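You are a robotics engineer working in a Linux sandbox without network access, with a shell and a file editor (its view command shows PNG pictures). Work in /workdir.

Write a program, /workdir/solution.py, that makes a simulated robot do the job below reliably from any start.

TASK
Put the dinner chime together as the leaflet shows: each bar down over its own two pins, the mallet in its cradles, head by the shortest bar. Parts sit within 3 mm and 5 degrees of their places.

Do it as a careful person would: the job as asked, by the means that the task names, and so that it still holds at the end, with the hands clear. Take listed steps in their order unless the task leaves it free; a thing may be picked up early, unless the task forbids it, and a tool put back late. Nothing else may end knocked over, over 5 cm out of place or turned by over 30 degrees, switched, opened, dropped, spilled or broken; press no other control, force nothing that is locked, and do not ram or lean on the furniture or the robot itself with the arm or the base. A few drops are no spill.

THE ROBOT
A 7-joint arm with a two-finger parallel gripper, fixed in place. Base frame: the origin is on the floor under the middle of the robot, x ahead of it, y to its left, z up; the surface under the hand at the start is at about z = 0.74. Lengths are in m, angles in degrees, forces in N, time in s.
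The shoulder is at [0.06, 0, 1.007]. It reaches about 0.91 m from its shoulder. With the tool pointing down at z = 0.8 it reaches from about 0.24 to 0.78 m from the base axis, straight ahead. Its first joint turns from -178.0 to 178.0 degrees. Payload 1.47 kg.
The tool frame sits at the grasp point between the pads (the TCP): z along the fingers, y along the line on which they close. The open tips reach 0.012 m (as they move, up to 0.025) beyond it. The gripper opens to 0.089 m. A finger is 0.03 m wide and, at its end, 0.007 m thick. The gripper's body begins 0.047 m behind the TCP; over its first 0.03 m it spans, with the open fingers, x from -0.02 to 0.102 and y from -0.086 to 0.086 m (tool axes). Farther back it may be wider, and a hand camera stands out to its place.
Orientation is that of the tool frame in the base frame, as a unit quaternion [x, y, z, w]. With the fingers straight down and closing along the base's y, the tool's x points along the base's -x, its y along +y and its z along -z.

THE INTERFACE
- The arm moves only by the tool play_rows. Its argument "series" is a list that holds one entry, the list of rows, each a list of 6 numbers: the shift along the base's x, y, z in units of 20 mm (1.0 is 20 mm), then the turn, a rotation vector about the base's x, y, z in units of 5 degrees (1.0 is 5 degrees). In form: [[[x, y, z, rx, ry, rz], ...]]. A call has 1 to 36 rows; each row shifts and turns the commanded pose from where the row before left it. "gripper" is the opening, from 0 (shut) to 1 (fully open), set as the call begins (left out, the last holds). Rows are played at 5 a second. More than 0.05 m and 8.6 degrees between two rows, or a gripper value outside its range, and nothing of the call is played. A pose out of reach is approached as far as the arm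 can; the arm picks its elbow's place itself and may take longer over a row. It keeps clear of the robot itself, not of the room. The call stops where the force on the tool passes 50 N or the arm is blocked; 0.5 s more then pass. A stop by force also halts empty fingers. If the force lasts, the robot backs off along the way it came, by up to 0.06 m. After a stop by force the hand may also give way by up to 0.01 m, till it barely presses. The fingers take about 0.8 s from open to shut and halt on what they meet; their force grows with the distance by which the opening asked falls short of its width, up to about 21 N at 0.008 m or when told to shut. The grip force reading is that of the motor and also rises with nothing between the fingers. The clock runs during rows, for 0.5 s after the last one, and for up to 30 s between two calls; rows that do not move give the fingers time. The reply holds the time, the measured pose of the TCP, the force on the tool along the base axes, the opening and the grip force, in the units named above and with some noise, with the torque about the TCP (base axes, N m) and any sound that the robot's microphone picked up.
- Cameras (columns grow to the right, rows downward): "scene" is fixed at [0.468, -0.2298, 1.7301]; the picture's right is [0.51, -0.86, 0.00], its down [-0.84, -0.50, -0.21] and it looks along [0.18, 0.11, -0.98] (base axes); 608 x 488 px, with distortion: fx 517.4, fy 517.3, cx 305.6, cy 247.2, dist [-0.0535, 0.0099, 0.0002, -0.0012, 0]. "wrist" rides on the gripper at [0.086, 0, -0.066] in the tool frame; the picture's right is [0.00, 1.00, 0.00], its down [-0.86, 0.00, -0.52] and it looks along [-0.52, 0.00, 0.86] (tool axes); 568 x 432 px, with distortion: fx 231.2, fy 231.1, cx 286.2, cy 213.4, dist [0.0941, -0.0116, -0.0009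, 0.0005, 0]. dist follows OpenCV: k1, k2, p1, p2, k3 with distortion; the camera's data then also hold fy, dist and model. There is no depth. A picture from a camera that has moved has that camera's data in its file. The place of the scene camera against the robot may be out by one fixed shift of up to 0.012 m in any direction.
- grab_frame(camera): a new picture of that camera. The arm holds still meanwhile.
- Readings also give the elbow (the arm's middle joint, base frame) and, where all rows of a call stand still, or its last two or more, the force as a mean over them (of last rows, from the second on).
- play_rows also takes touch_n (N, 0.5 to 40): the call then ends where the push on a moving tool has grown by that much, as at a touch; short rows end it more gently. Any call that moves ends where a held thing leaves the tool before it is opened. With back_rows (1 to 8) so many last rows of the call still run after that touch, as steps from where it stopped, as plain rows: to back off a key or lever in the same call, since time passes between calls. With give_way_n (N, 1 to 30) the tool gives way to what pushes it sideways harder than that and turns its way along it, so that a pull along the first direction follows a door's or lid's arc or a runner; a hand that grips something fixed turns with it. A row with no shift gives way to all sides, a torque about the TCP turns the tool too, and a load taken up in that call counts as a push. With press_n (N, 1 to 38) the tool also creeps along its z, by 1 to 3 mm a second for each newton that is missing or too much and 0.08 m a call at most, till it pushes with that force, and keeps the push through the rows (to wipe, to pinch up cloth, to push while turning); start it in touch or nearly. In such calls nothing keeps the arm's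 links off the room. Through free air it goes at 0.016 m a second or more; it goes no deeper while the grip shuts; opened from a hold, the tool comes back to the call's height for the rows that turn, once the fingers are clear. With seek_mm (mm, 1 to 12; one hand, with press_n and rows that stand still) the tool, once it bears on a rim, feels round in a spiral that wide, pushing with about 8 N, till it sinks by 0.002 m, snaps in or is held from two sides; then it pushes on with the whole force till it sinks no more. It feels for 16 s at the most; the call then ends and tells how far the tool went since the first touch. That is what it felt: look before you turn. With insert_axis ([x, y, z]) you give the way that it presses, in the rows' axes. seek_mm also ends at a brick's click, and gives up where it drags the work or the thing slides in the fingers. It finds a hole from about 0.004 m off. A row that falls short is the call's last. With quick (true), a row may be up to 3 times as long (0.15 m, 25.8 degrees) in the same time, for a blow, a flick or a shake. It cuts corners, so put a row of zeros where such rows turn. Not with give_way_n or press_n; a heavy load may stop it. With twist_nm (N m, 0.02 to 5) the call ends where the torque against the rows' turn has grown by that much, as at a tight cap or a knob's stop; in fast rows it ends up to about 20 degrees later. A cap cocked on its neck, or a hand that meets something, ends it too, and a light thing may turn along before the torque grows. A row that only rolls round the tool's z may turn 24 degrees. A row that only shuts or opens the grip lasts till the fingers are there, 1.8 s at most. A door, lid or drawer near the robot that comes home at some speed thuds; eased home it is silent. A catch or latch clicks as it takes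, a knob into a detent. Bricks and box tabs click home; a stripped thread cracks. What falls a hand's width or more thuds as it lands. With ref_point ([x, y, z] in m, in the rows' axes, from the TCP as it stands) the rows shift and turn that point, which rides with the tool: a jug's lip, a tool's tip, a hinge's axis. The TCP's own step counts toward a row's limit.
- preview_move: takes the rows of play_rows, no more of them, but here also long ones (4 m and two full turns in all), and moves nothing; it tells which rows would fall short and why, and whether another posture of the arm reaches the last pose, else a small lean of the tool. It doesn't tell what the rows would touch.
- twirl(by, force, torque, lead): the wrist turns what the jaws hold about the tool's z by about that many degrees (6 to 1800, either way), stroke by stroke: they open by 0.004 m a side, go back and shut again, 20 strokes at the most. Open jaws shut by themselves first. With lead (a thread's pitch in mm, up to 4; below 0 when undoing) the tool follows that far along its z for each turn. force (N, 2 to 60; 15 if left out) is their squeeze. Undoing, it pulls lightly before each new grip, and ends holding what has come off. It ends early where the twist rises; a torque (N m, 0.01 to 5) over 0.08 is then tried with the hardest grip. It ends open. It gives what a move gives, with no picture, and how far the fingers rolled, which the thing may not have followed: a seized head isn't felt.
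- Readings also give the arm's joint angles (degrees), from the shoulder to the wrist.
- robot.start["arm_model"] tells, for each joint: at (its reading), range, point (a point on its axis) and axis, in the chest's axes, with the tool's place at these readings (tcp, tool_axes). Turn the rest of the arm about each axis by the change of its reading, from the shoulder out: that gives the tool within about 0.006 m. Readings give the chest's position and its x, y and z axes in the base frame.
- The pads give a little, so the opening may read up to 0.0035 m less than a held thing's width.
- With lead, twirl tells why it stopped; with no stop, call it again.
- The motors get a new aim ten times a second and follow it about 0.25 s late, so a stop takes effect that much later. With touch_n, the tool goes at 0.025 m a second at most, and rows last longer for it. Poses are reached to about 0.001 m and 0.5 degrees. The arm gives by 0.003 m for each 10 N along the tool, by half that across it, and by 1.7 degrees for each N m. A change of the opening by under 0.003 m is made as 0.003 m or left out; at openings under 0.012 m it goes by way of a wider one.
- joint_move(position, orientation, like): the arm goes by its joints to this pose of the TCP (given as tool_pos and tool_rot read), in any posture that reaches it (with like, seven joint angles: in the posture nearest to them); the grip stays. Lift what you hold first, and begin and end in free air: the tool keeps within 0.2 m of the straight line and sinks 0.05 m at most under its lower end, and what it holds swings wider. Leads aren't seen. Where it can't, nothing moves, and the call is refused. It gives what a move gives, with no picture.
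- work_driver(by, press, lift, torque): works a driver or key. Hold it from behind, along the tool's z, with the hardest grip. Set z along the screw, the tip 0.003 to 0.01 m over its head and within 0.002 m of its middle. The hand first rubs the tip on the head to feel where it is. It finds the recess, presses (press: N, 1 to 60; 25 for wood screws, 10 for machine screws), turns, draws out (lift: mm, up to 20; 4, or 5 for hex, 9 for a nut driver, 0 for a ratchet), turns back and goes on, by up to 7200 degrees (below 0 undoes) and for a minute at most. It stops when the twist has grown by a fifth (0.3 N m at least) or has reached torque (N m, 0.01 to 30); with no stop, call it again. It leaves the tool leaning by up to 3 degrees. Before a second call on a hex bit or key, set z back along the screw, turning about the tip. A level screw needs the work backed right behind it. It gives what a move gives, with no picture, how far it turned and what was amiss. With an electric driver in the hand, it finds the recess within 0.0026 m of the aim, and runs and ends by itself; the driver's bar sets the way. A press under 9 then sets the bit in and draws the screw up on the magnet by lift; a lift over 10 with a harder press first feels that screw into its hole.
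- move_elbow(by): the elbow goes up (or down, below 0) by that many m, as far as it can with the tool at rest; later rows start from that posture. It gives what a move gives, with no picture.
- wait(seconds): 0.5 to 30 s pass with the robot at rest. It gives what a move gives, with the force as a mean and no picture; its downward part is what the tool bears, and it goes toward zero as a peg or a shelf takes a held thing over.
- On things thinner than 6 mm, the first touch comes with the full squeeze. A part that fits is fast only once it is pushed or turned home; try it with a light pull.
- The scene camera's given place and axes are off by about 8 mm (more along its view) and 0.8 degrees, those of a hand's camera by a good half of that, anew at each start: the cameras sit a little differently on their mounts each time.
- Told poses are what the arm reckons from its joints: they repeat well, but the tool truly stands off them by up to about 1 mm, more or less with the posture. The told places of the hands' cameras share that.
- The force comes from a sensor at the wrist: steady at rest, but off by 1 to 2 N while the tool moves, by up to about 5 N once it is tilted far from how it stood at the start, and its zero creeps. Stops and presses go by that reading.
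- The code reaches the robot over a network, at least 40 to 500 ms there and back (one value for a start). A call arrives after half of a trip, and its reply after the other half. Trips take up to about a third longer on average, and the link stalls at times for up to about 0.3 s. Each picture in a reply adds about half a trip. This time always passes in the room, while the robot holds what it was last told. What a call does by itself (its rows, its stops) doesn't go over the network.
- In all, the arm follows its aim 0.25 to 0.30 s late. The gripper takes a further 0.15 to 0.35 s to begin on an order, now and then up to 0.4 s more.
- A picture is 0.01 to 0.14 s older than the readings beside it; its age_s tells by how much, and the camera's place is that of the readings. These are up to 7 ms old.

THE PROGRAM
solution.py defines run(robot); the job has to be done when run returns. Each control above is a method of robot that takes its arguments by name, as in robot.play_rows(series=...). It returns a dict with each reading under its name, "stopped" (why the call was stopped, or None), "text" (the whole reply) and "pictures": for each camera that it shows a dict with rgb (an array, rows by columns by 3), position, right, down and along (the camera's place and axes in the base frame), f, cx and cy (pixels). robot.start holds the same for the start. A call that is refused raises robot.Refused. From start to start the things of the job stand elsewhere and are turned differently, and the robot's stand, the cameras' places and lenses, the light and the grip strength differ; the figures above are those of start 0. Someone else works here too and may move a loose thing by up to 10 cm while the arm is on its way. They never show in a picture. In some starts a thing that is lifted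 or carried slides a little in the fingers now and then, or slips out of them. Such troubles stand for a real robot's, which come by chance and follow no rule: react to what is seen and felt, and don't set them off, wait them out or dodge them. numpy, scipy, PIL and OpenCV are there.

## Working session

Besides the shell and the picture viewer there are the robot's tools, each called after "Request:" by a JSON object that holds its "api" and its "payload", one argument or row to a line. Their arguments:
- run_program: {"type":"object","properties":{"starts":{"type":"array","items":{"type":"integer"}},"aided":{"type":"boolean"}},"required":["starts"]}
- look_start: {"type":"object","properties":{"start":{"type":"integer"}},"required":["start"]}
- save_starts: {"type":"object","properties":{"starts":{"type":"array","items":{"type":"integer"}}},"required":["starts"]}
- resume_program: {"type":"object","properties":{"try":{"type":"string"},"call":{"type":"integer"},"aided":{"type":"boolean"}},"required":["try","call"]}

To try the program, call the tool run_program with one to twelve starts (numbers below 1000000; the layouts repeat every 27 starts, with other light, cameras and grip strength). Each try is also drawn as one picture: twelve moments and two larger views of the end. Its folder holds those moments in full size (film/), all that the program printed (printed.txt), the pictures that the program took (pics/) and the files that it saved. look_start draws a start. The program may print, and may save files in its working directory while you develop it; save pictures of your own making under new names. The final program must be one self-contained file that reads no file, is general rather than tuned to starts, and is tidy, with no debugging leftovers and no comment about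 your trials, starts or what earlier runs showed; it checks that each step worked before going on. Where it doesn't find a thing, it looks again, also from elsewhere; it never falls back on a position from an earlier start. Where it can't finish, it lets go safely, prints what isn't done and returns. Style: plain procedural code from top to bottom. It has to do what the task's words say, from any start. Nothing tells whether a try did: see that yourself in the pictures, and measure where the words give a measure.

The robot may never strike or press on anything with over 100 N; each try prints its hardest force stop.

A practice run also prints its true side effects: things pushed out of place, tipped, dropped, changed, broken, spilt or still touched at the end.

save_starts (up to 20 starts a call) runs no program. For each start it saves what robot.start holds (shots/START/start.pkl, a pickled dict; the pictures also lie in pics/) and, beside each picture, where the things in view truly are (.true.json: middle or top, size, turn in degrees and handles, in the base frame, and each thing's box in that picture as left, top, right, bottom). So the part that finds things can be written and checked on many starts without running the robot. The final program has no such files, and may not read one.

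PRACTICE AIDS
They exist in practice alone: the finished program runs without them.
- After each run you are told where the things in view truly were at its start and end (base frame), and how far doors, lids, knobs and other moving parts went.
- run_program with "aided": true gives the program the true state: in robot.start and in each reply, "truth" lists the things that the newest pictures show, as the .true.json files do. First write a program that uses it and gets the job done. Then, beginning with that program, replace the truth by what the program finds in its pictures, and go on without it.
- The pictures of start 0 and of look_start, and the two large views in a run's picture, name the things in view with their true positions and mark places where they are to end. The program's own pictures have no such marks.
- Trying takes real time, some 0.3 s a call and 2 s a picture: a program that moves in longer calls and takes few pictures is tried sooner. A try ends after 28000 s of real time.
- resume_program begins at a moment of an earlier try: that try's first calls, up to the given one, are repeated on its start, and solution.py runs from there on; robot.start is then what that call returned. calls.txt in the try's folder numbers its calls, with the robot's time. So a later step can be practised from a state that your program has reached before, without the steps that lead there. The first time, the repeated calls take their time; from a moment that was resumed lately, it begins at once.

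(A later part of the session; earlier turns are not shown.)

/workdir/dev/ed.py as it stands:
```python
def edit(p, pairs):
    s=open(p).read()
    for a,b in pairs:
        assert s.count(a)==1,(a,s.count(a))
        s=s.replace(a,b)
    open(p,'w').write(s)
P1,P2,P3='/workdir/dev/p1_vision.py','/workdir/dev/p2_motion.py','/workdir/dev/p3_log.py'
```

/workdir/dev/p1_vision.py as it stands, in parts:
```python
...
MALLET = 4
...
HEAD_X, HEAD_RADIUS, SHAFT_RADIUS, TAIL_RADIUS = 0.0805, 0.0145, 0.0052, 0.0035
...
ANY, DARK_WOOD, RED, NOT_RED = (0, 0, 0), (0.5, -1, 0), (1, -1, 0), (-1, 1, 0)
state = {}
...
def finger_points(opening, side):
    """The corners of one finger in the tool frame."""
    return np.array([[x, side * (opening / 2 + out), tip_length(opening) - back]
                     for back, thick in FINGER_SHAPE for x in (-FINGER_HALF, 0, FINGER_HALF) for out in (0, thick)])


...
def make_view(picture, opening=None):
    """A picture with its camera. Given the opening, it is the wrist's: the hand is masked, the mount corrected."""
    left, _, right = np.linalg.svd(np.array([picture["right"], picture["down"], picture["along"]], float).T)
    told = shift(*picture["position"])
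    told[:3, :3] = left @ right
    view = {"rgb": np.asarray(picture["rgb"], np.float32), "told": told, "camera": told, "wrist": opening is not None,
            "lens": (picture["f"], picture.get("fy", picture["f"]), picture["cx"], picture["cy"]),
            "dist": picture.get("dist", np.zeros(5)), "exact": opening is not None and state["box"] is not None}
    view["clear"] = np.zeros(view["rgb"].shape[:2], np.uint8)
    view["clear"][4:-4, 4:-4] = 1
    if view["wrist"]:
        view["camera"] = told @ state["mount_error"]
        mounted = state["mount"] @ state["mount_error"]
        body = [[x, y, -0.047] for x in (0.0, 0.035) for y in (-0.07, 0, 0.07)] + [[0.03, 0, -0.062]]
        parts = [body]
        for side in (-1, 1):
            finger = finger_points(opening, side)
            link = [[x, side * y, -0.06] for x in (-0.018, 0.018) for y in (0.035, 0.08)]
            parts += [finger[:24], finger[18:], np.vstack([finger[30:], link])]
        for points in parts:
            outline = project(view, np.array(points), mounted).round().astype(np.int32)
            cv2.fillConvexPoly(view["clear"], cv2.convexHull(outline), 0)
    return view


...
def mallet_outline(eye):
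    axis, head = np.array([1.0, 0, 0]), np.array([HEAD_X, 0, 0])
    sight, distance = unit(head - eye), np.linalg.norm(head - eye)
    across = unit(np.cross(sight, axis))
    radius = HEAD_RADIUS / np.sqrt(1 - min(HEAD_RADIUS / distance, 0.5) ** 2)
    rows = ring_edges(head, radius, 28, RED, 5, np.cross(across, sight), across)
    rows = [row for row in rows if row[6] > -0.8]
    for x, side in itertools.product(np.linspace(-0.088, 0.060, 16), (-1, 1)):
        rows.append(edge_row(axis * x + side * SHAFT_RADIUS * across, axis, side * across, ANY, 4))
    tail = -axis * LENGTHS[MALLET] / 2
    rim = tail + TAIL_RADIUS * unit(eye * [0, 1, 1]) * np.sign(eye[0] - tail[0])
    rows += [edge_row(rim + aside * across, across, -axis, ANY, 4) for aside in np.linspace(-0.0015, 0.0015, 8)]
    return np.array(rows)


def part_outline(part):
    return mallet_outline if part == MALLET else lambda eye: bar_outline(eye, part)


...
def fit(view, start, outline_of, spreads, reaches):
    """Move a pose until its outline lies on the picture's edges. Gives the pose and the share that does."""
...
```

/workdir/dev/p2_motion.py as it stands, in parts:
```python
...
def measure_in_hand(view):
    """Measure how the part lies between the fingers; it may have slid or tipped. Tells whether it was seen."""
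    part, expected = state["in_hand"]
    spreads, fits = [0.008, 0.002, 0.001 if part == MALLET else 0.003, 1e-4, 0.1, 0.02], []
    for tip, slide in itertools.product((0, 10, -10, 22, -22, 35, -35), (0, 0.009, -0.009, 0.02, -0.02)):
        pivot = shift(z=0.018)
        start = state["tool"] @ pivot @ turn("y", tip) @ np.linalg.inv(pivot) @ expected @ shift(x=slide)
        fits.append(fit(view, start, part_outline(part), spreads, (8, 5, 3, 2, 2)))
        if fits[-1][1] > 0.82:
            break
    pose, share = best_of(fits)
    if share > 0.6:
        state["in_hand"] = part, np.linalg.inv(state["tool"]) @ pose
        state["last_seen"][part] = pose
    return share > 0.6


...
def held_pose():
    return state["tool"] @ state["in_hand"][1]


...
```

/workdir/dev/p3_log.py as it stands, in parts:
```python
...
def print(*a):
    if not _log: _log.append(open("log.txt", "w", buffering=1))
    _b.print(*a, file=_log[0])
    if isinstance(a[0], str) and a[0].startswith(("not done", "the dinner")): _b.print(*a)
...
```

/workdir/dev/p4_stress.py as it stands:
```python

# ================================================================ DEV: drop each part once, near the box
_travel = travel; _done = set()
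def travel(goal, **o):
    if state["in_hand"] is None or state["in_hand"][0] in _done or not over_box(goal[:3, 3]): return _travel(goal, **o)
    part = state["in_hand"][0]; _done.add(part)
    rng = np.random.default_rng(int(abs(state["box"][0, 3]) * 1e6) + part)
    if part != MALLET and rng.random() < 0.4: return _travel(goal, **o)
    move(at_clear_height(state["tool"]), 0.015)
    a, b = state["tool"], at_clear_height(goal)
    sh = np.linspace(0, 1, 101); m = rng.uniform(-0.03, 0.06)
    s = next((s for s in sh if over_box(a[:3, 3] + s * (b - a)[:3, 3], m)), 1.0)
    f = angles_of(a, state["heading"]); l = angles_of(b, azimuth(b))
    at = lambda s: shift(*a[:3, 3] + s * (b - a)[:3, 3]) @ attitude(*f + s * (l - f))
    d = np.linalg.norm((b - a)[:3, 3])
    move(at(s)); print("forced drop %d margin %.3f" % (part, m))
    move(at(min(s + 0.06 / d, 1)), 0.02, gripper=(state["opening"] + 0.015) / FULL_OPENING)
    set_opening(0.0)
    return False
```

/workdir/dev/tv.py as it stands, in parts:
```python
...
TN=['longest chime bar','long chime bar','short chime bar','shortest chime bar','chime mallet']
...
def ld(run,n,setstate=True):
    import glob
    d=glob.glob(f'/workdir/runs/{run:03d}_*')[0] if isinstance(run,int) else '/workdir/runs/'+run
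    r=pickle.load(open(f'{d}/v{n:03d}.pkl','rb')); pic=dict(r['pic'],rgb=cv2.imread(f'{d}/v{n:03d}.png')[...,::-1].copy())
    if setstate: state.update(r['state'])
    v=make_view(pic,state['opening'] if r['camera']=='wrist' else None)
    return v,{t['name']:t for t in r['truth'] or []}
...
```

View /workdir/dev/a.png

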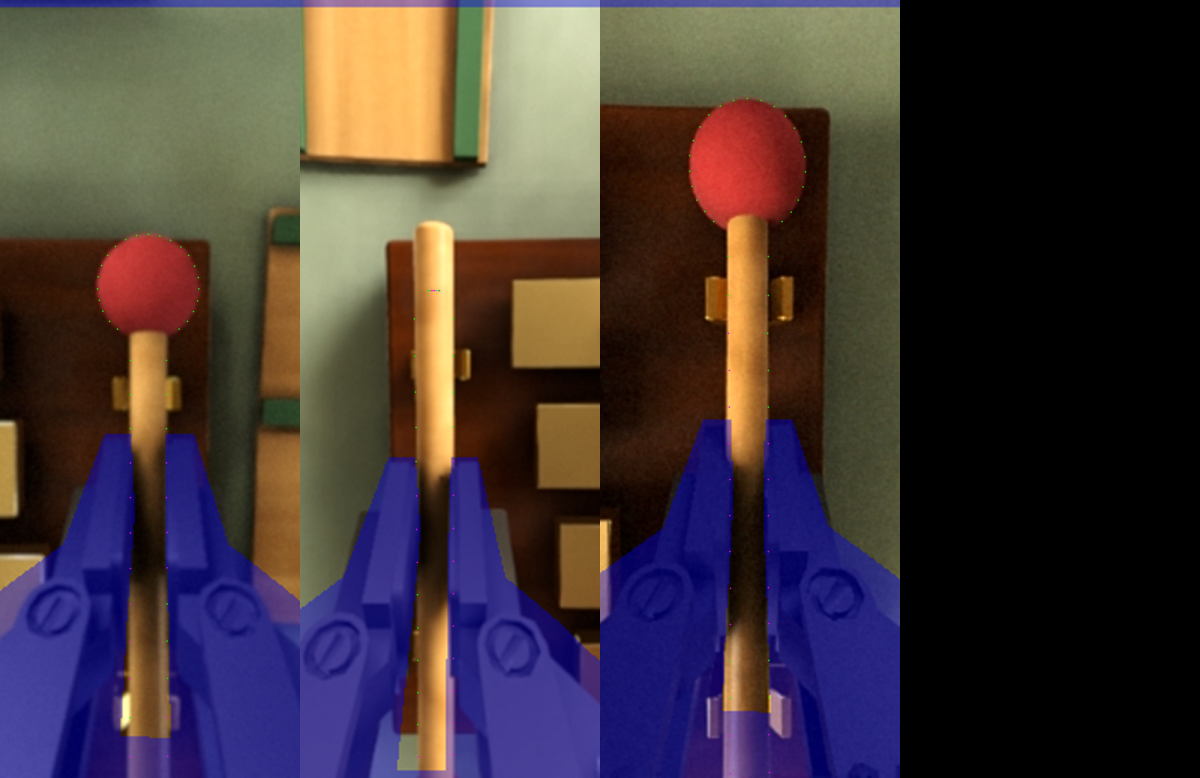

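```bash
cd /workdir; cat > dev/merr5.py <<'E'
# replay every carry of a part from its first picture
exec(open('/workdir/dev/tv.py').read()); exec(open('/workdir/dev/p2_motion.py').read())
import glob,re,os
from multiprocessing import Pool
def job(d):
    run=os.path.basename(d); L=open(d+'/log.txt').read().split('\n'); carries=[]
    for l in L:
        m=re.match(r'\s+#(\d+) picture',l)
        if m: n=int(m[1])
        if l.startswith('>> fit_part'): part=int(l[13]); var=int(l[16]); carries.append((part,var,[]))
        if l.startswith('  measure_in_hand'): carries[-1][2].append(n)
    out=[]
    for part,var,ns in carries:
        ih=None
        if (part==4)!=(sys.argv[1]=='m'): continue
        for k,n in enumerate(ns):
            v,T=ld(run,n)
            if ih: state['in_hand']=ih
            ok=measure_in_hand(v); ih=state['in_hand']; p=held_pose()
            if TN[part] not in T: continue
            e=p[:3,:3].T@(p[:3,3]-T[TN[part]]['centre'])*1e3
            out.append((run,n,k,var,ok,np.sign(ih[1][0,0]),*e))
    return out
ds=[d for p in sys.argv[2:] for d in sorted(glob.glob('/workdir/runs/'+p+'*')) if os.path.exists(d+'/log.txt')]
R=sum(Pool(2).map(job,ds),[]); A=np.array([r[2:] for r in R],float)
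for w in (1,-1):
    B=A[(A[:,3]==w)&(A[:,2]>0)&(A[:,0]>0)]; print(w,len(B),'median',np.median(B[:,4:],0).round(2),'p90',np.percentile(abs(B[:,4:]),90,axis=0).round(2))
seen=set()
for r in R:
    if (not r[4] or abs(r[6])>2.2 or abs(r[8])>5) and r[0] not in seen: print(r[:5],np.round(r[5:],1)); seen.add(r[0])
E
export OMP_NUM_THREADS=1; python3 dev/merr5.py m 008_ 009_ 010_ 011_ 012_ | sed 's/np.True_/T/;s/np.False_/F/'
cat > /tmp/e.py <<'E'
exec(open('/workdir/dev/ed.py').read())
edit(P1,[('''            parts += [finger[:24], finger[18:], np.vstack([finger[30:], link])]
''','''            parts += [finger[:24], finger[18:], np.vstack([finger[30:], link])]
        if opening < 3 * SHAFT_RADIUS:
            parts.append(np.vstack([finger_points(opening, side)[:24] for side in (-1, 1)]))
'''),('across, -axis, ANY, 4) for aside','across, -axis, ANY, 8) for aside')])
edit(P2,[('0.001 if part == MALLET else 0.003, 1e-4, 0.1','0.0003 if part == MALLET else 0.003, 1e-4, 0.1'),
('''        fits.append(fit(view, start, part_outline(part), spreads, (8, 5, 3, 2, 2)))
        if fits[-1][1] > 0.82:
''','''        pose, share = fit(view, start, part_outline(part), spreads, (8, 5, 3, 2, 2))
        fits.append((pose, share - 0.1 * bool(tip or slide)))
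        if share > 0.82:
''')])
E
python3 /tmp/e.py;  python3 dev/merr5.py m 008_ 009_ 010_ 011_ 012_ | sed 's/np.True_/T/;s/np.False_/F/'
```

```text
1 139 median [-0.4  -0.27  0.09] p90 [1.12 0.83 5.07]
-1 110 median [-0.07  0.05  0.79] p90 [3.44 0.7  6.08]
('008_start1', 110, 0, 0, T) [-1.  -2.3  0.6 -1.3]
('008_start13', 147, 0, 1, T) [ 1.  -0.6  1.  -9.8]
('008_start3', 126, 0, 1, T) [ 1.  -0.8 -0.3  6.9]
('008_start5', 140, 0, 0, T) [-1.  -8.9 -0.1  4.8]
('008_start9', 114, 0, 0, T) [ 1.  -0.1 -0.5 -8.9]
('011_start0', 353, 3, 1, T) [-1.  -7.5 -0.1  1. ]
('011_start25', 234, 2, 1, T) [-1.  25.9  0.5  4.6]
('011_start27', 451, 0, 0, T) [-1.  -2.3  0.4 -0.9]
('011_start33', 194, 0, 1, F) [-1.   0.1  0.5 -0.7]
('011_start35', 170, 0, 1, T) [  1.   -3.5  -0.2 -23.3]
('012_start0', 240, 0, 2, T) [-1.   3.   0.3 -1.8]
('012_start1', 287, 0, 0, T) [-1.  -2.6  0.3 -0.1]
('012_start10', 268, 0, 2, T) [  1.   -1.   -1.  -16.2]
('012_start12', 222, 0, 0, T) [-1.  -2.6  0.3  1.6]
('012_start5', 276, 0, 2, T) [-1.   0.   0.7  9.9]
('012_start6', 216, 0, 1, T) [-1.  -2.3 -0.4 -0.6]
('012_start7', 253, 0, 1, T) [-1.  -6.5  0.6  0.2]
1 138 median [-0.49 -0.28  0.2 ] p90 [ 1.65  1.23 16.29]
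-1 109 median [ 0.02 -0.01  0.17] p90 [1.27 0.68 4.6 ]
('008_start1', 110, 0, 0, T) [-1.  -2.3  0.6 -0.7]
('008_start13', 147, 0, 1, T) [  1.   -1.2   1.3 -13.9]
('008_start3', 126, 0, 1, T) [ 1.  -0.8 -0.4  7.7]
('008_start9', 114, 0, 0, T) [ 1.  -0.2 -0.7 -9.6]
('010_start24', 330, 0, 1, T) [ 1.  -0.2 -0.7  6. ]
('011_start0', 350, 2, 1, T) [-1.   0.4  0.5 -5.1]
('011_start33', 194, 0, 1, F) [-1.   0.1  0.5 -0.7]
('011_start35', 170, 0, 1, T) [  1.   -3.6  -0.2 -23.5]
('012_start1', 287, 0, 0, T) [-1.  -2.4 -0.1  0.1]
('012_start10', 268, 0, 2, T) [  1.   -1.2  -0.1 -16.5]
('012_start5', 276, 0, 2, T) [-1.  -0.2  0.6  9.8]
('012_start7', 253, 0, 1, T) [-1.  -2.5  0.2 -0.7]
```

```bash
cd /workdir; ls dev runs | head -100; cat dev/build.sh; wc -l dev/p1_vision.py dev/p2_motion.py dev/p3_log.py
```

```text
dev:
a.png
after.py
b.png
base.py
brief.sh
build.sh
c.png
ed.py
fitgeo.py
geo.py
geo0.pkl
merr.py
merr2.py
merr3.py
merr4.py
merr5.py
p1_vision.py
p2_motion.py
p2_old.py
p3_log.py
p4_stress.py
reach.py
reach2.py
score.py
sheet.py
sheet0.png
sheet18.png
sheet9.png
show.py
t1.py
t10.py
t11.py
t12.py
t13.py
t14.py
t15.py
t16.py
t17.py
t2.py
t3.py
t4.py
t5.py
t6.py
t7.py
t8.py
t9.py
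tv.py

runs:
003_start0
004_start0
005_start23
006_start0
007_start0
007_start12
007_start23
007_start5
008_start1
008_start10
008_start11
008_start13
008_start2
008_start3
008_start4
008_start5
008_start6
008_start7
008_start8
008_start9
009_start11
009_start14
009_start15
009_start16
009_start17
009_start18
009_start19
009_start20
009_start21
009_start22
009_start4
009_start8
010_start0
010_start11
010_start14
010_start15
010_start16
010_start19
010_start20
010_start21
010_start24
010_start25
010_start26
010_start3
011_start0
011_start11
011_start19
011_start24
011_start25
011_start26
#!/bin/bash
cd /workdir
case "$1" in
final) cat dev/p1_vision.py dev/p2_motion.py > solution.py;;
stress) cat dev/p1_vision.py dev/p2_motion.py dev/p3_log.py dev/p4_stress.py > solution.py;;
*) cat dev/p1_vision.py dev/p2_motion.py dev/p3_log.py > solution.py;;
esac
python3 -m py_compile solution.py && wc -l solution.py; rm -rf __pycache__
  523 dev/p1_vision.py
  589 dev/p2_motion.py
   61 dev/p3_log.py
 1173 total
```

```bash
cd /workdir; cat dev/p1_vision.py
```

```text
"""Put the dinner chime together: four bars over their pins, longest first, then the mallet in its cradles.

Poses are 4 x 4 matrices in the base frame. A bar's and the mallet's frame sits at its middle, x along it (toward
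the mallet's head) and z up. The box's frame sits under its middle, x toward the shortest bar, y away from the cradles.
"""
import functools
import itertools

import cv2
import numpy as np
from scipy.ndimage import gaussian_filter1d
from scipy.spatial.transform import Rotation

# The parts, in metres.
NAMES = ["longest bar", "long bar", "short bar", "shortest bar", "mallet"]
LENGTHS = [0.170, 0.152, 0.135, 0.120, 0.190]
MALLET = 4
BAR_WIDTH, BAR_THICK, HOLE_RADIUS, HOLE_SHARE = 0.032, 0.009, 0.0027, 0.276
HEAD_X, HEAD_RADIUS, SHAFT_RADIUS, TAIL_RADIUS = 0.0805, 0.0145, 0.0052, 0.0035
BOX_X, BOX_Y, BOX_TOP, BOX_RIM, FELT_TOP, PIN_TOP = 0.1044, 0.1144, 0.044, 0.0423, 0.050, 0.065
FELT_X, FELT_Y, DISC_RADIUS = 0.017, 0.006, 0.012
SLOTS_X, SLOTS_Y = [-0.069, -0.023, 0.023, 0.069], 0.020
CRADLES_X, CRADLES_Y, CRADLED_Z, CRADLE_TOP = [-0.055, 0.050], -0.092, 0.060, 0.067
STRIPS_X, REST_CRADLES_X = 0.040, 0.048

# Heights of the mallet's head and tail: at rest on the table or in cradles, and leaning on something.
MALLET_AT_REST = [(0.014, 0.005), (0.023, 0.023), (CRADLED_Z, CRADLED_Z)]
MALLET_LEANING = [(0.025, 0.005), (0.025, 0.018), (0.014, 0.025), (0.014, 0.042), (0.014, 0.06), (0.058, 0.005),
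                  (0.058, 0.05), (0.073, 0.064)]

# Slope and roll with which a bar may lie after a fall, the likeliest first.
BAR_LEANS = sorted(itertools.product((0, 12, -12, 24, -24), (0, 20, -20, 40, -40)),
                   key=lambda lean: 2 * abs(lean[0]) + abs(lean[1]))

# The arm and the hand.
SHOULDER = np.array([0.06, 0.0, 1.007])
WRIST_BACK, WRIST_ASIDE, MOST_STRETCH, LEAST_STRETCH, MOST_TWIST = 0.2468, 0.076, 0.646, 0.25, 160
FULL_OPENING, LEAST_HELD, FINGER_HALF = 0.0887, 0.005, 0.015
FINGER_SHAPE = [(0, 0.007), (0.012, 0.008), (0.024, 0.009), (0.035, 0.011), (0.044, 0.020), (0.060, 0.034)]
HAND_BODY = [[x, y, z] for x, z in ((-0.02, -0.047), (0.04, -0.047), (0.102, -0.047), (-0.045, -0.08))
             for y in np.linspace(-0.086, 0.086, 9)]
USUAL_PITCH, CLEAR_HEIGHT, HOVER = 25, 0.085, 0.020

# Colour mixes that fall off across an edge, from inside to outside; ANY takes every change of colour.
ANY, DARK_WOOD, RED, NOT_RED = (0, 0, 0), (0.5, -1, 0), (1, -1, 0), (-1, 1, 0)

state = {}


# ---------------------------------------------------------------- geometry

def shift(x=0.0, y=0.0, z=0.0):
    pose = np.eye(4)
    pose[:3, 3] = x, y, z
    return pose


def turn(axis, degrees):
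    pose = np.eye(4)
    pose[:3, :3] = Rotation.from_euler(axis, degrees, degrees=True).as_matrix()
    return pose


def twist(six):
    """The pose for a shift and a rotation vector."""
    pose = shift(*six[:3])
    pose[:3, :3] = cv2.Rodrigues(np.array(six[3:], float))[0]
    return pose


def carry(pose, points):
    return np.asarray(points, float) @ pose[:3, :3].T + pose[:3, 3]


def unit(vectors):
    return vectors / (np.linalg.norm(vectors, axis=-1, keepdims=True) + 1e-12)


def wrap(degrees):
    return (degrees + 180) % 360 - 180


def bearing(vector):
    return np.degrees(np.arctan2(vector[1], vector[0]))


def pose_along(middle, direction):
    """A pose with x along the direction and y level."""
    slope = np.degrees(np.arcsin(unit(direction)[2]))
    return shift(*middle) @ turn("z", bearing(direction)) @ turn("y", -slope)


def seat(box, part):
    """Where a part belongs."""
    if part == MALLET:
        return box @ shift(0, CRADLES_Y, CRADLED_Z)
    return box @ shift(SLOTS_X[part], SLOTS_Y, FELT_TOP + BAR_THICK / 2) @ turn("z", 90)


def half_height(part, pose):
    """How far a part's cross-section reaches above and below its middle line."""
    return SHAFT_RADIUS if part == MALLET else np.abs(pose[2, 1:3]) @ [BAR_WIDTH, BAR_THICK] / 2


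def on_table(part, pose):
    return pose[2, 3] - half_height(part, pose) < state["table"] + 0.008


def is_canted(part, pose):
    """Whether a bar has one long edge raised."""
    return part != MALLET and abs(pose[2, 1]) > 0.2


def over_box(point, margin=0.0):
    if state["box"] is None:
        return False
    x, y, _ = carry(np.linalg.inv(state["box"]), point)
    return bool(abs(x) < BOX_X + margin and abs(y) < BOX_Y + margin)


def tip_length(opening):
    """How far the finger tips reach beyond the TCP; they swing on links 55 mm long."""
    return np.sqrt(0.055 ** 2 - (opening / 2 - 0.0089) ** 2) - 0.030


def finger_points(opening, side):
    """The corners of one finger in the tool frame."""
    return np.array([[x, side * (opening / 2 + out), tip_length(opening) - back]
                     for back, thick in FINGER_SHAPE for x in (-FINGER_HALF, 0, FINGER_HALF) for out in (0, thick)])


# ---------------------------------------------------------------- pictures

def make_view(picture, opening=None):
    """A picture with its camera. Given the opening, it is the wrist's: the hand is masked, the mount corrected."""
    left, _, right = np.linalg.svd(np.array([picture["right"], picture["down"], picture["along"]], float).T)
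    told = shift(*picture["position"])
    told[:3, :3] = left @ right
    view = {"rgb": np.asarray(picture["rgb"], np.float32), "told": told, "camera": told, "wrist": opening is not None,
            "lens": (picture["f"], picture.get("fy", picture["f"]), picture["cx"], picture["cy"]),
            "dist": picture.get("dist", np.zeros(5)), "exact": opening is not None and state["box"] is not None}
    view["clear"] = np.zeros(view["rgb"].shape[:2], np.uint8)
    view["clear"][4:-4, 4:-4] = 1
    if view["wrist"]:
        view["camera"] = told @ state["mount_error"]
        mounted = state["mount"] @ state["mount_error"]
        body = [[x, y, -0.047] for x in (0.0, 0.035) for y in (-0.07, 0, 0.07)] + [[0.03, 0, -0.062]]
        parts = [body]
        for side in (-1, 1):
            finger = finger_points(opening, side)
            link = [[x, side * y, -0.06] for x in (-0.018, 0.018) for y in (0.035, 0.08)]
            parts += [finger[:24], finger[18:], np.vstack([finger[30:], link])]
        if opening < 3 * SHAFT_RADIUS:
            parts.append(np.vstack([finger_points(opening, side)[:24] for side in (-1, 1)]))
        for points in parts:
            outline = project(view, np.array(points), mounted).round().astype(np.int32)
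            cv2.fillConvexPoly(view["clear"], cv2.convexHull(outline), 0)
    return view


def project(view, points, camera=None):
    camera = view["camera"] if camera is None else camera
    local = (points - camera[:3, 3]) @ camera[:3, :3]
    depth = np.maximum(local[..., 2], 1e-3)
    x, y = np.clip(local[..., 0] / depth, -1.6, 1.6), np.clip(local[..., 1] / depth, -1.6, 1.6)
    k1, k2, p1, p2, k3 = view["dist"]
    fx, fy, cx, cy = view["lens"]
    r2 = x * x + y * y
    gain = 1 + r2 * (k1 + r2 * (k2 + r2 * k3))
    return np.stack([fx * (x * gain + 2 * p1 * x * y + p2 * (r2 + 2 * x * x)) + cx,
                     fy * (y * gain + p1 * (r2 + 2 * y * y) + 2 * p2 * x * y) + cy], -1)


def sample(image, pixels, mode=cv2.INTER_LINEAR):
    pixels = pixels.astype(np.float32)
    return cv2.remap(image, pixels[..., 0], pixels[..., 1], mode)


def in_sight(view, pixels):
    return sample(view["clear"], pixels[None], cv2.INTER_NEAREST)[0] > 0


def at_height(view, point, z):
    """The point on the same line of sight at another height."""
    eye = view["camera"][:3, 3]
    return eye + (point - eye) * (z - eye[2]) / (point[2] - eye[2])


def plan_view(view, z, cell):
    """The work area as from straight above, on the plane at z: its colours, what is in sight, and its points."""
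    eye = view["camera"][:3, 3]
    span = 2.0 * (eye[2] - z)
    xs = np.arange(max(0.15, eye[0] - span), min(0.98, eye[0] + span), cell)
    ys = np.arange(max(-0.85, eye[1] - span), min(0.45, eye[1] + span), cell)
    points = np.stack(np.broadcast_arrays(xs[None, :], ys[:, None], z), -1).astype(np.float32)
    pixels = project(view, points)
    return sample(view["rgb"], pixels), sample(view["clear"], pixels, cv2.INTER_NEAREST) > 0, points


def peaks(score, least, apart, most):
    """Rows and columns of the highest local maxima."""
    rows, columns = np.nonzero((score >= cv2.dilate(score, np.ones((apart, apart)))) & (score > least))
    order = np.argsort(-score[rows, columns])[:most]
    return list(zip(rows[order], columns[order]))


# ---------------------------------------------------------------- fitting outlines to pictures
# An outline is a table with one row for each point: place, tangent, outward normal, colour mix, least contrast.

def edge_row(place, tangent, outward, mix, least):
    return np.concatenate([place, tangent, outward, mix, [least]])


def block_edges(eye, middle, half, top, foot, counts, mix, least):
    """The silhouette of an upright block; without a foot, its sides that face the eye are left out."""
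    rows = []
    for axis, side in itertools.product((0, 1), (-1, 1)):
        outward, tangent = np.eye(3)[axis] * side, np.eye(3)[1 - axis]
        centre = np.array([middle[0], middle[1], top]) + outward * half[axis]
        if (eye - centre) @ outward > 0:
            if foot is None:
                continue
            centre[2] = foot
        for along in np.linspace(-1, 1, counts[axis]) * (half[1 - axis] - 0.004):
            rows.append(edge_row(centre + along * tangent, tangent, outward, mix, least))
    return rows


def ring_edges(centre, radius, count, mix, least, first=(1, 0, 0), second=(0, 1, 0)):
    rows = []
    for angle in np.arange(count) * 2 * np.pi / count:
        outward = np.cos(angle) * np.array(first) + np.sin(angle) * np.array(second)
        tangent = np.cos(angle) * np.array(second) - np.sin(angle) * np.array(first)
        rows.append(edge_row(centre + radius * outward, tangent, outward, mix, least))
    return rows


def box_outline(eye, covered=()):
    """The box's rim, sound holes and felts, less what the bars listed in covered hide."""
    rows = block_edges(eye, (0, 0), (BOX_X, BOX_Y), BOX_RIM, 0.0, (24, 24), DARK_WOOD, 4)
    for bar, x in enumerate(SLOTS_X):
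        if bar not in covered:
            rows += ring_edges(np.array([x, SLOTS_Y, BOX_TOP]), DISC_RADIUS, 8, NOT_RED, 2)
            for side in (-1, 1):
                middle = (x, SLOTS_Y + side * HOLE_SHARE * LENGTHS[bar])
                rows += block_edges(eye, middle, (FELT_X, FELT_Y), FELT_TOP, None, (2, 6), RED, 7)
    rows = np.array(rows)
    for bar in set(covered) - {MALLET}:
        places = rows[:, :3]
        x, y, _ = (places + (eye - places) * (FELT_TOP + BAR_THICK / 2 - places[:, 2:]) / (eye[2] - places[:, 2:])).T
        rows = rows[(abs(x - SLOTS_X[bar]) > BAR_WIDTH / 2 + 0.007) | (abs(y - SLOTS_Y) > LENGTHS[bar] / 2 + 0.007)]
    return rows


def bar_outline(eye, bar):
    half = (LENGTHS[bar] / 2, BAR_WIDTH / 2)
    rows = block_edges(eye, (0, 0), half, BAR_THICK / 2, -BAR_THICK / 2, (7, 18), ANY, 6)
    for side in (-1, 1):
        rows += ring_edges(np.array([side * HOLE_SHARE * LENGTHS[bar], 0, BAR_THICK / 2]), HOLE_RADIUS, 6, ANY, 6)
    return np.array(rows)


def mallet_outline(eye):
    axis, head = np.array([1.0, 0, 0]), np.array([HEAD_X, 0, 0])
    sight, distance = unit(head - eye), np.linalg.norm(head - eye)
    across = unit(np.cross(sight, axis))
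    radius = HEAD_RADIUS / np.sqrt(1 - min(HEAD_RADIUS / distance, 0.5) ** 2)
    rows = ring_edges(head, radius, 28, RED, 5, np.cross(across, sight), across)
    rows = [row for row in rows if row[6] > -0.8]
    for x, side in itertools.product(np.linspace(-0.088, 0.060, 16), (-1, 1)):
        rows.append(edge_row(axis * x + side * SHAFT_RADIUS * across, axis, side * across, ANY, 4))
    tail = -axis * LENGTHS[MALLET] / 2
    rim = tail + TAIL_RADIUS * unit(eye * [0, 1, 1]) * np.sign(eye[0] - tail[0])
    rows += [edge_row(rim + aside * across, across, -axis, ANY, 8) for aside in np.linspace(-0.0015, 0.0015, 8)]
    return np.array(rows)


def part_outline(part):
    return mallet_outline if part == MALLET else lambda eye: bar_outline(eye, part)


def trace(view, pose, outline_of, reach):
    """Look for the edge within reach pixels of each point of an outline."""
    outline = outline_of(carry(np.linalg.inv(pose), view["camera"][:3, 3]))
    outline = outline[in_sight(view, project(view, carry(pose, outline[:, :3])))]
    if len(outline) < 12:
        return None
    places, mixes = outline[:, :3], outline[:, 9:12]
    pixels, ahead, outside = (project(view, carry(pose, places + 1e-4 * step))
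                              for step in (0, outline[:, 3:6], outline[:, 6:9]))
    along = unit(ahead - pixels)
    across = along[:, ::-1] * [1, -1]
    across *= np.sign(np.sum((outside - pixels) * across, 1))[:, None]
    steps = np.arange(-reach - 2, reach + 2.01, 0.25)
    line = pixels[:, None] + across[:, None] * steps[:, None]
    profile = sum(sample(view["rgb"], line + aside * along[:, None], cv2.INTER_CUBIC) for aside in (-1, 0, 1)) / 3
    fall = -4 * gaussian_filter1d(profile, 3, axis=1, order=1)
    contrast = np.where(mixes.any(1)[:, None], np.einsum("nsc,nc->ns", fall, mixes), np.linalg.norm(fall, axis=2))
    before, here, after = contrast[:, 7:-9], contrast[:, 8:-8], contrast[:, 9:-7]
    merit = here * (here >= before) * (here >= after) * np.exp(-0.5 * (steps[8:-8] / reach) ** 2)
    best = np.arange(len(outline)), merit.argmax(1)
    bend = np.minimum(before[best] - 2 * here[best] + after[best], -1e-6)
    offset = steps[8:-8][best[1]] + np.clip(0.125 * (before[best] - after[best]) / bend, -0.25, 0.25)
    found = (merit[best] > 0) & (here[best] > outline[:, 12])
    return {"view": view, "places": places, "across": across, "pixels": pixels + across * offset[:, None],
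            "found": found, "lengthwise": np.abs(outline[:, 3]) > 0.999}


def misses(edges, pose, camera=None):
    """How many pixels the outline at this pose lies off the traced edges; a constant where none was found."""
    pixels = project(edges["view"], carry(pose, edges["places"]), camera)
    return np.where(edges["found"], np.sum((pixels - edges["pixels"]) * edges["across"], 1), 9.0)


def agreement(edges, miss):
    """The share of an outline that lies on edges; its ends count as much as its sides."""
    close, sides = np.abs(miss) < 0.8, edges["lengthwise"]
    return (close[sides].sum() / max(sides.sum(), 10) + close[~sides].sum() / max((~sides).sum(), 4)) / 2


def settle(misses_at, values, spreads, tolerance):
    """Robust least squares for values that are expected within spreads of zero."""
    for _ in range(4):
        miss = misses_at(values)
        slopes = np.array([misses_at(values + 1e-6 * step) - miss for step in np.eye(len(values))]).T / 1e-6
        weighted = slopes.T / (1 + (miss / tolerance) ** 2) / tolerance ** 2
        values = values - np.linalg.solve(weighted @ slopes + np.diag(spreads ** -2.0),
                                          weighted @ miss + values / spreads ** 2)
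    return values


def fit(view, start, outline_of, spreads, reaches):
    """Move a pose until its outline lies on the picture's edges. Gives the pose and the share that does."""
    values = np.zeros(6)
    for reach in reaches:
        edges = trace(view, start @ twist(values), outline_of, reach)
        if edges is None:
            return start, 0.0
        values = settle(lambda six: misses(edges, start @ twist(six)), values, np.array(spreads), reach / 4)
    pose = start @ twist(values)
    return pose, agreement(edges, misses(edges, pose))


def best_of(fits):
    return max(fits, key=lambda result: result[1], default=(None, 0.0))


def levelled(box):
    return shift(box[0, 3], box[1, 3], state["table"]) @ turn("z", bearing(box[:3, 0]))


def fit_box(view, start, covered, reaches):
    """Fit the box standing on the table; for a camera whose place is not well known, it may float and lean."""
    height, lean = (0.0005, 0.001) if view["exact"] else (0.015, 0.012)
    spreads = [0.02, 0.02, height, lean, lean, 0.2]
    return fit(view, levelled(start), lambda eye: box_outline(eye, covered), spreads, reaches)


def measure_mount(views, boxes):
    """From the box as found in views from several sides: the wrist camera's mounting error, and the box's pose."""
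    def all_misses(values):
        box, wobbles = levelled(boxes[-1]) @ twist(values[6:12]), values[12:].reshape(-1, 6)
        return [misses(edges, box, edges["view"]["told"] @ twist(values[:6]) @ twist(wobble))
                for edges, wobble in zip(traced, wobbles)]

    traced = [trace(view, box, box_outline, 2) for view, box in zip(views, boxes)]
    spreads = np.array([0.008] * 3 + [0.010] * 3 + [0.02, 0.02, 0.001, 1e-4, 1e-4, 0.2]
                       + ([0.0004] * 3 + [0.0005] * 3) * len(views))
    values = np.zeros(len(spreads))
    for tolerance in (10, 3, 1, 0.5):
        values = settle(lambda trial: np.concatenate(all_misses(trial)), values, spreads, tolerance)
    if min(map(agreement, traced, all_misses(values))) < 0.55 or np.abs(values / spreads).max() > 5:
        return None
    return twist(values[:6]), levelled(boxes[-1]) @ twist(values[6:12])


# ---------------------------------------------------------------- finding things anywhere in a picture

def redness(rgb):
    return (rgb[..., 0] - 2 * rgb[..., 1] + rgb[..., 2]) / (rgb.sum(-1) + 40)


def find_box(view):
    """Match the pattern of dark wood, red felts and seated bars, then fit the best matches.

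    With its felts hidden the box looks much the same from all sides, so only turns near the known one are tried.
    """
    cell, covered = 0.003, state["seated"]
    rgb, clear, points = plan_view(view, state["table"] + FELT_TOP, cell)
    offsets = np.arange(-56, 57) * cell
    if min(rgb.shape[:2]) <= len(offsets):
        return None
    red, green = rgb[..., 0], rgb[..., 1]
    felt = np.clip((redness(rgb) - 0.2) / 0.1, 0, 1) * clear
    wood = np.clip((red / (green + 2) - 1.2) / 0.3, 0, 1) * np.clip((75 - green) / 30, 0, 1) * clear
    maps = cv2.copyMakeBorder(np.dstack([wood, felt]).astype(np.float32), 56, 56, 56, 56, cv2.BORDER_CONSTANT)
    x, y = np.meshgrid(offsets, offsets)
    pattern = np.zeros(x.shape + (2,), np.float32)
    pattern[(abs(x) < BOX_X + 0.02) & (abs(y) < BOX_Y + 0.02)] = -1, 0
    pattern[(abs(x) < BOX_X) & (abs(y) < BOX_Y)] = 1, -0.5
    for bar, slot in enumerate(SLOTS_X):
        in_line, along = abs(x - slot) < FELT_X, abs(y - SLOTS_Y)
        if bar in covered:
            pattern[in_line & (along < LENGTHS[bar] / 2)] = -1, 0
        else:
            pattern[in_line & (abs(along - HOLE_SHARE * LENGTHS[bar]) < FELT_Y)] = 0, 5
    guesses = []
    for yaw in range(0, 360, 4) if state["box"] is None else bearing(state["box"][:3, 0]) + np.arange(-44, 45, 4):
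        turned = cv2.warpAffine(pattern, cv2.getRotationMatrix2D((56, 56), -yaw, 1), x.shape)
        _, score, _, (column, row) = cv2.minMaxLoc(cv2.matchTemplate(maps, turned, cv2.TM_CCORR))
        guesses.append((score, yaw, points[row, column]))
    reaches = (20, 12, 6, 4, 3, 2) if view["wrist"] and not view["exact"] else (6, 4, 3, 2)
    tried, fits = [], []
    for _, yaw, point in sorted(guesses, key=lambda guess: -guess[0]):
        if len(tried) < 4 and all(abs(wrap(yaw - other)) > 30 for other in tried):
            tried.append(yaw)
            fits.append(fit_box(view, shift(*point) @ turn("z", yaw), covered, reaches))
    pose, share = best_of(fits)
    return pose if share > 0.5 else None


def find_holes(view, z):
    """Small dark spots with brass all round them."""
    rgb, clear, points = plan_view(view, z, 0.001)
    smooth = cv2.GaussianBlur(rgb, (0, 0), 1.2)
    light = (smooth[..., 0] + smooth[..., 1]) / 2
    ring = np.zeros((17, 17), np.uint8)
    cv2.circle(ring, (8, 8), 7, 1)
    around = cv2.filter2D(smooth, -1, ring / ring.sum())
    brassy = (around[..., 0] > 0.98 * around[..., 1]) & (around[..., 1] > 0.6 * around[..., 0])
    brassy &= (around[..., 2] < 0.75 * around[..., 0]) | (around[..., 0] > 230)
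    score = (cv2.erode(light, ring) - light) / (around[..., 0] + 25) * (brassy & clear)
    return [points[peak].astype(float) for peak in peaks(score.astype(np.float32), 0.08, 9, 30)]


def find_bars(view):
    """Try every pair of holes as every bar, flat first and then leaning. Gives the pose of each bar that is found."""
    table, eye = state["table"], view["camera"][:3, 3]
    tilt, doubt = 0.15 if view["wrist"] else 0.005, 0.004 + 0.035 * (eye[2] - table)
    results = []
    for holes in itertools.combinations(find_holes(view, table + 0.02), 2):
        ceiling = table + (0.08 if over_box(at_height(view, np.mean(holes, 0), table + PIN_TOP), 0.06) else 0.03)
        fits = []
        for (slope, roll), bar in itertools.product(BAR_LEANS if view["exact"] else [(0, 0)], range(MALLET)):
            if bar == 0 and best_of(fits)[1] > 0.85:
                break
            start = bar_through(eye, holes, bar, slope) @ turn("x", roll) @ shift(z=-BAR_THICK / 2)
            lowest = start[2, 3] - half_height(bar, start) - abs(start[2, 0]) * LENGTHS[bar] / 2
            if table - doubt < lowest < ceiling + doubt and looks_like_brass(view, start, bar):
                spreads = [0.01, 0.01, 0.02, tilt if roll else tilt / 3, tilt, 0.05]
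                pose, share = fit(view, start, part_outline(bar), spreads, (4, 3, 2, 2))
                fits.append((pose, share - 0.05 * bool(slope or roll), bar))
        results.append(best_of(fits))
    results = sorted((result for result in results if result[1] > 0.6), key=lambda result: result[1])
    return {bar: pose for pose, _, bar in results}


def bar_through(eye, holes, bar, slope):
    """The top face of a bar with this slope whose holes lie on the lines of sight through two points."""
    first, second = ((hole - eye) / (eye - hole)[2] for hole in holes)
    level, rise = 2 * HOLE_SHARE * LENGTHS[bar] * turn("z", slope)[:2, 0]
    depth = (level + rise / 2 * (first + second) @ unit(second - first)) / np.linalg.norm(second - first)
    first, second = eye + first * (depth + rise / 2), eye + second * (depth - rise / 2)
    return pose_along((first + second) / 2, second - first)


def looks_like_brass(view, pose, bar):
    """Whether the top of a bar at this pose would show yellow or a highlight from end to end."""
    places = [[x * LENGTHS[bar], y, BAR_THICK / 2] for x in np.linspace(-0.45, 0.45, 13) for y in (-0.009, 0.009)]
    pixels = project(view, carry(pose, places))
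    red, green, blue = sample(view["rgb"], pixels[None])[0][in_sight(view, pixels)].T
    brassy = (red > 0.98 * green) & (green > 0.55 * red) & ((blue < 0.75 * red) | (red > 230))
    return len(red) > 15 and brassy.mean() > 0.85


def find_mallet(view):
    """A round red head, with a pale shaft running from it. It is taken to lean only if that fits clearly better."""
    table, cell = state["table"], 0.001
    rgb, clear, points = plan_view(view, table + HEAD_RADIUS, cell)
    red = (np.clip((redness(rgb) - 0.12) / 0.1, 0, 1) * clear).astype(np.float32)
    radii = np.hypot(*np.mgrid[-30:31, -30:31]) * cell
    inner, outer = radii < 0.011, (radii > 0.022) & (radii < 0.028)
    score = cv2.filter2D(red, -1, inner / inner.sum() - outer / outer.sum())
    results = []
    for peak in peaks(score, 0.6, 31, 4):
        row, column = peak
        patch = np.s_[max(row - 22, 0):row + 23, max(column - 22, 0):column + 23]
        spot = np.average(points[patch].reshape(-1, 3), 0, red[patch].ravel() ** 2)
        on_box = over_box(at_height(view, spot, table + CRADLED_Z), 0.05)
        for head_z, tail_z in MALLET_AT_REST + MALLET_LEANING * view["exact"]:
            if head_z > BOX_TOP and not on_box:
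                continue
            leaning = (head_z, tail_z) in MALLET_LEANING
            height, slope = (0.01, 0.05) if leaning else (0.001 if view["exact"] else 0.01, 0.006)
            start = aim_shaft(view, at_height(view, spot, table + head_z), tail_z - head_z)
            pose, share = fit(view, start, mallet_outline, [0.01, 0.01, height, 1e-4, slope, 0.05], (4, 3, 2, 2))
            if share > 0.6 and not (leaning and carry(pose, [-LENGTHS[MALLET] / 2, 0, 0])[2] < table):
                results.append((pose, share - 0.08 * leaning))
    return best_of(results)[0]


def aim_shaft(view, head, higher):
    """The mallet's pose with its head here and its tail this much higher, turned to where a shaft shows best."""
    angles, rise = np.radians(np.arange(0, 360, 0.75)), np.arcsin(higher / (HEAD_X + LENGTHS[MALLET] / 2))
    tails = np.stack([np.cos(angles) * np.cos(rise), np.sin(angles) * np.cos(rise), 0 * angles + np.sin(rise)], 1)
    sides = np.stack([-np.sin(angles), np.cos(angles), 0 * angles], 1)
    line = head + tails[:, None] * np.linspace(0.022, 0.165, 30)[:, None]
    pixels = [project(view, line + aside * sides[:, None]) for aside in (0, -0.008, 0.008)]
    middle, left, right = (sample(view["rgb"], place) for place in pixels)
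    woody = (middle[..., 0] > middle[..., 1]) & (middle[..., 1] > 1.15 * middle[..., 2])
    ridge = np.minimum(np.linalg.norm(middle - left, axis=2), np.linalg.norm(middle - right, axis=2))
    score = np.sqrt(np.minimum(ridge, 60)) * woody * sample(view["clear"], pixels[0], cv2.INTER_NEAREST)
    tail = tails[gaussian_filter1d(score.mean(1), 1, mode="wrap").argmax()]
    return pose_along(head + HEAD_X * tail, -tail)


def find_parts(view):
    found, mallet = find_bars(view), find_mallet(view)
    if mallet is not None:
        found[MALLET] = mallet
    return found
```

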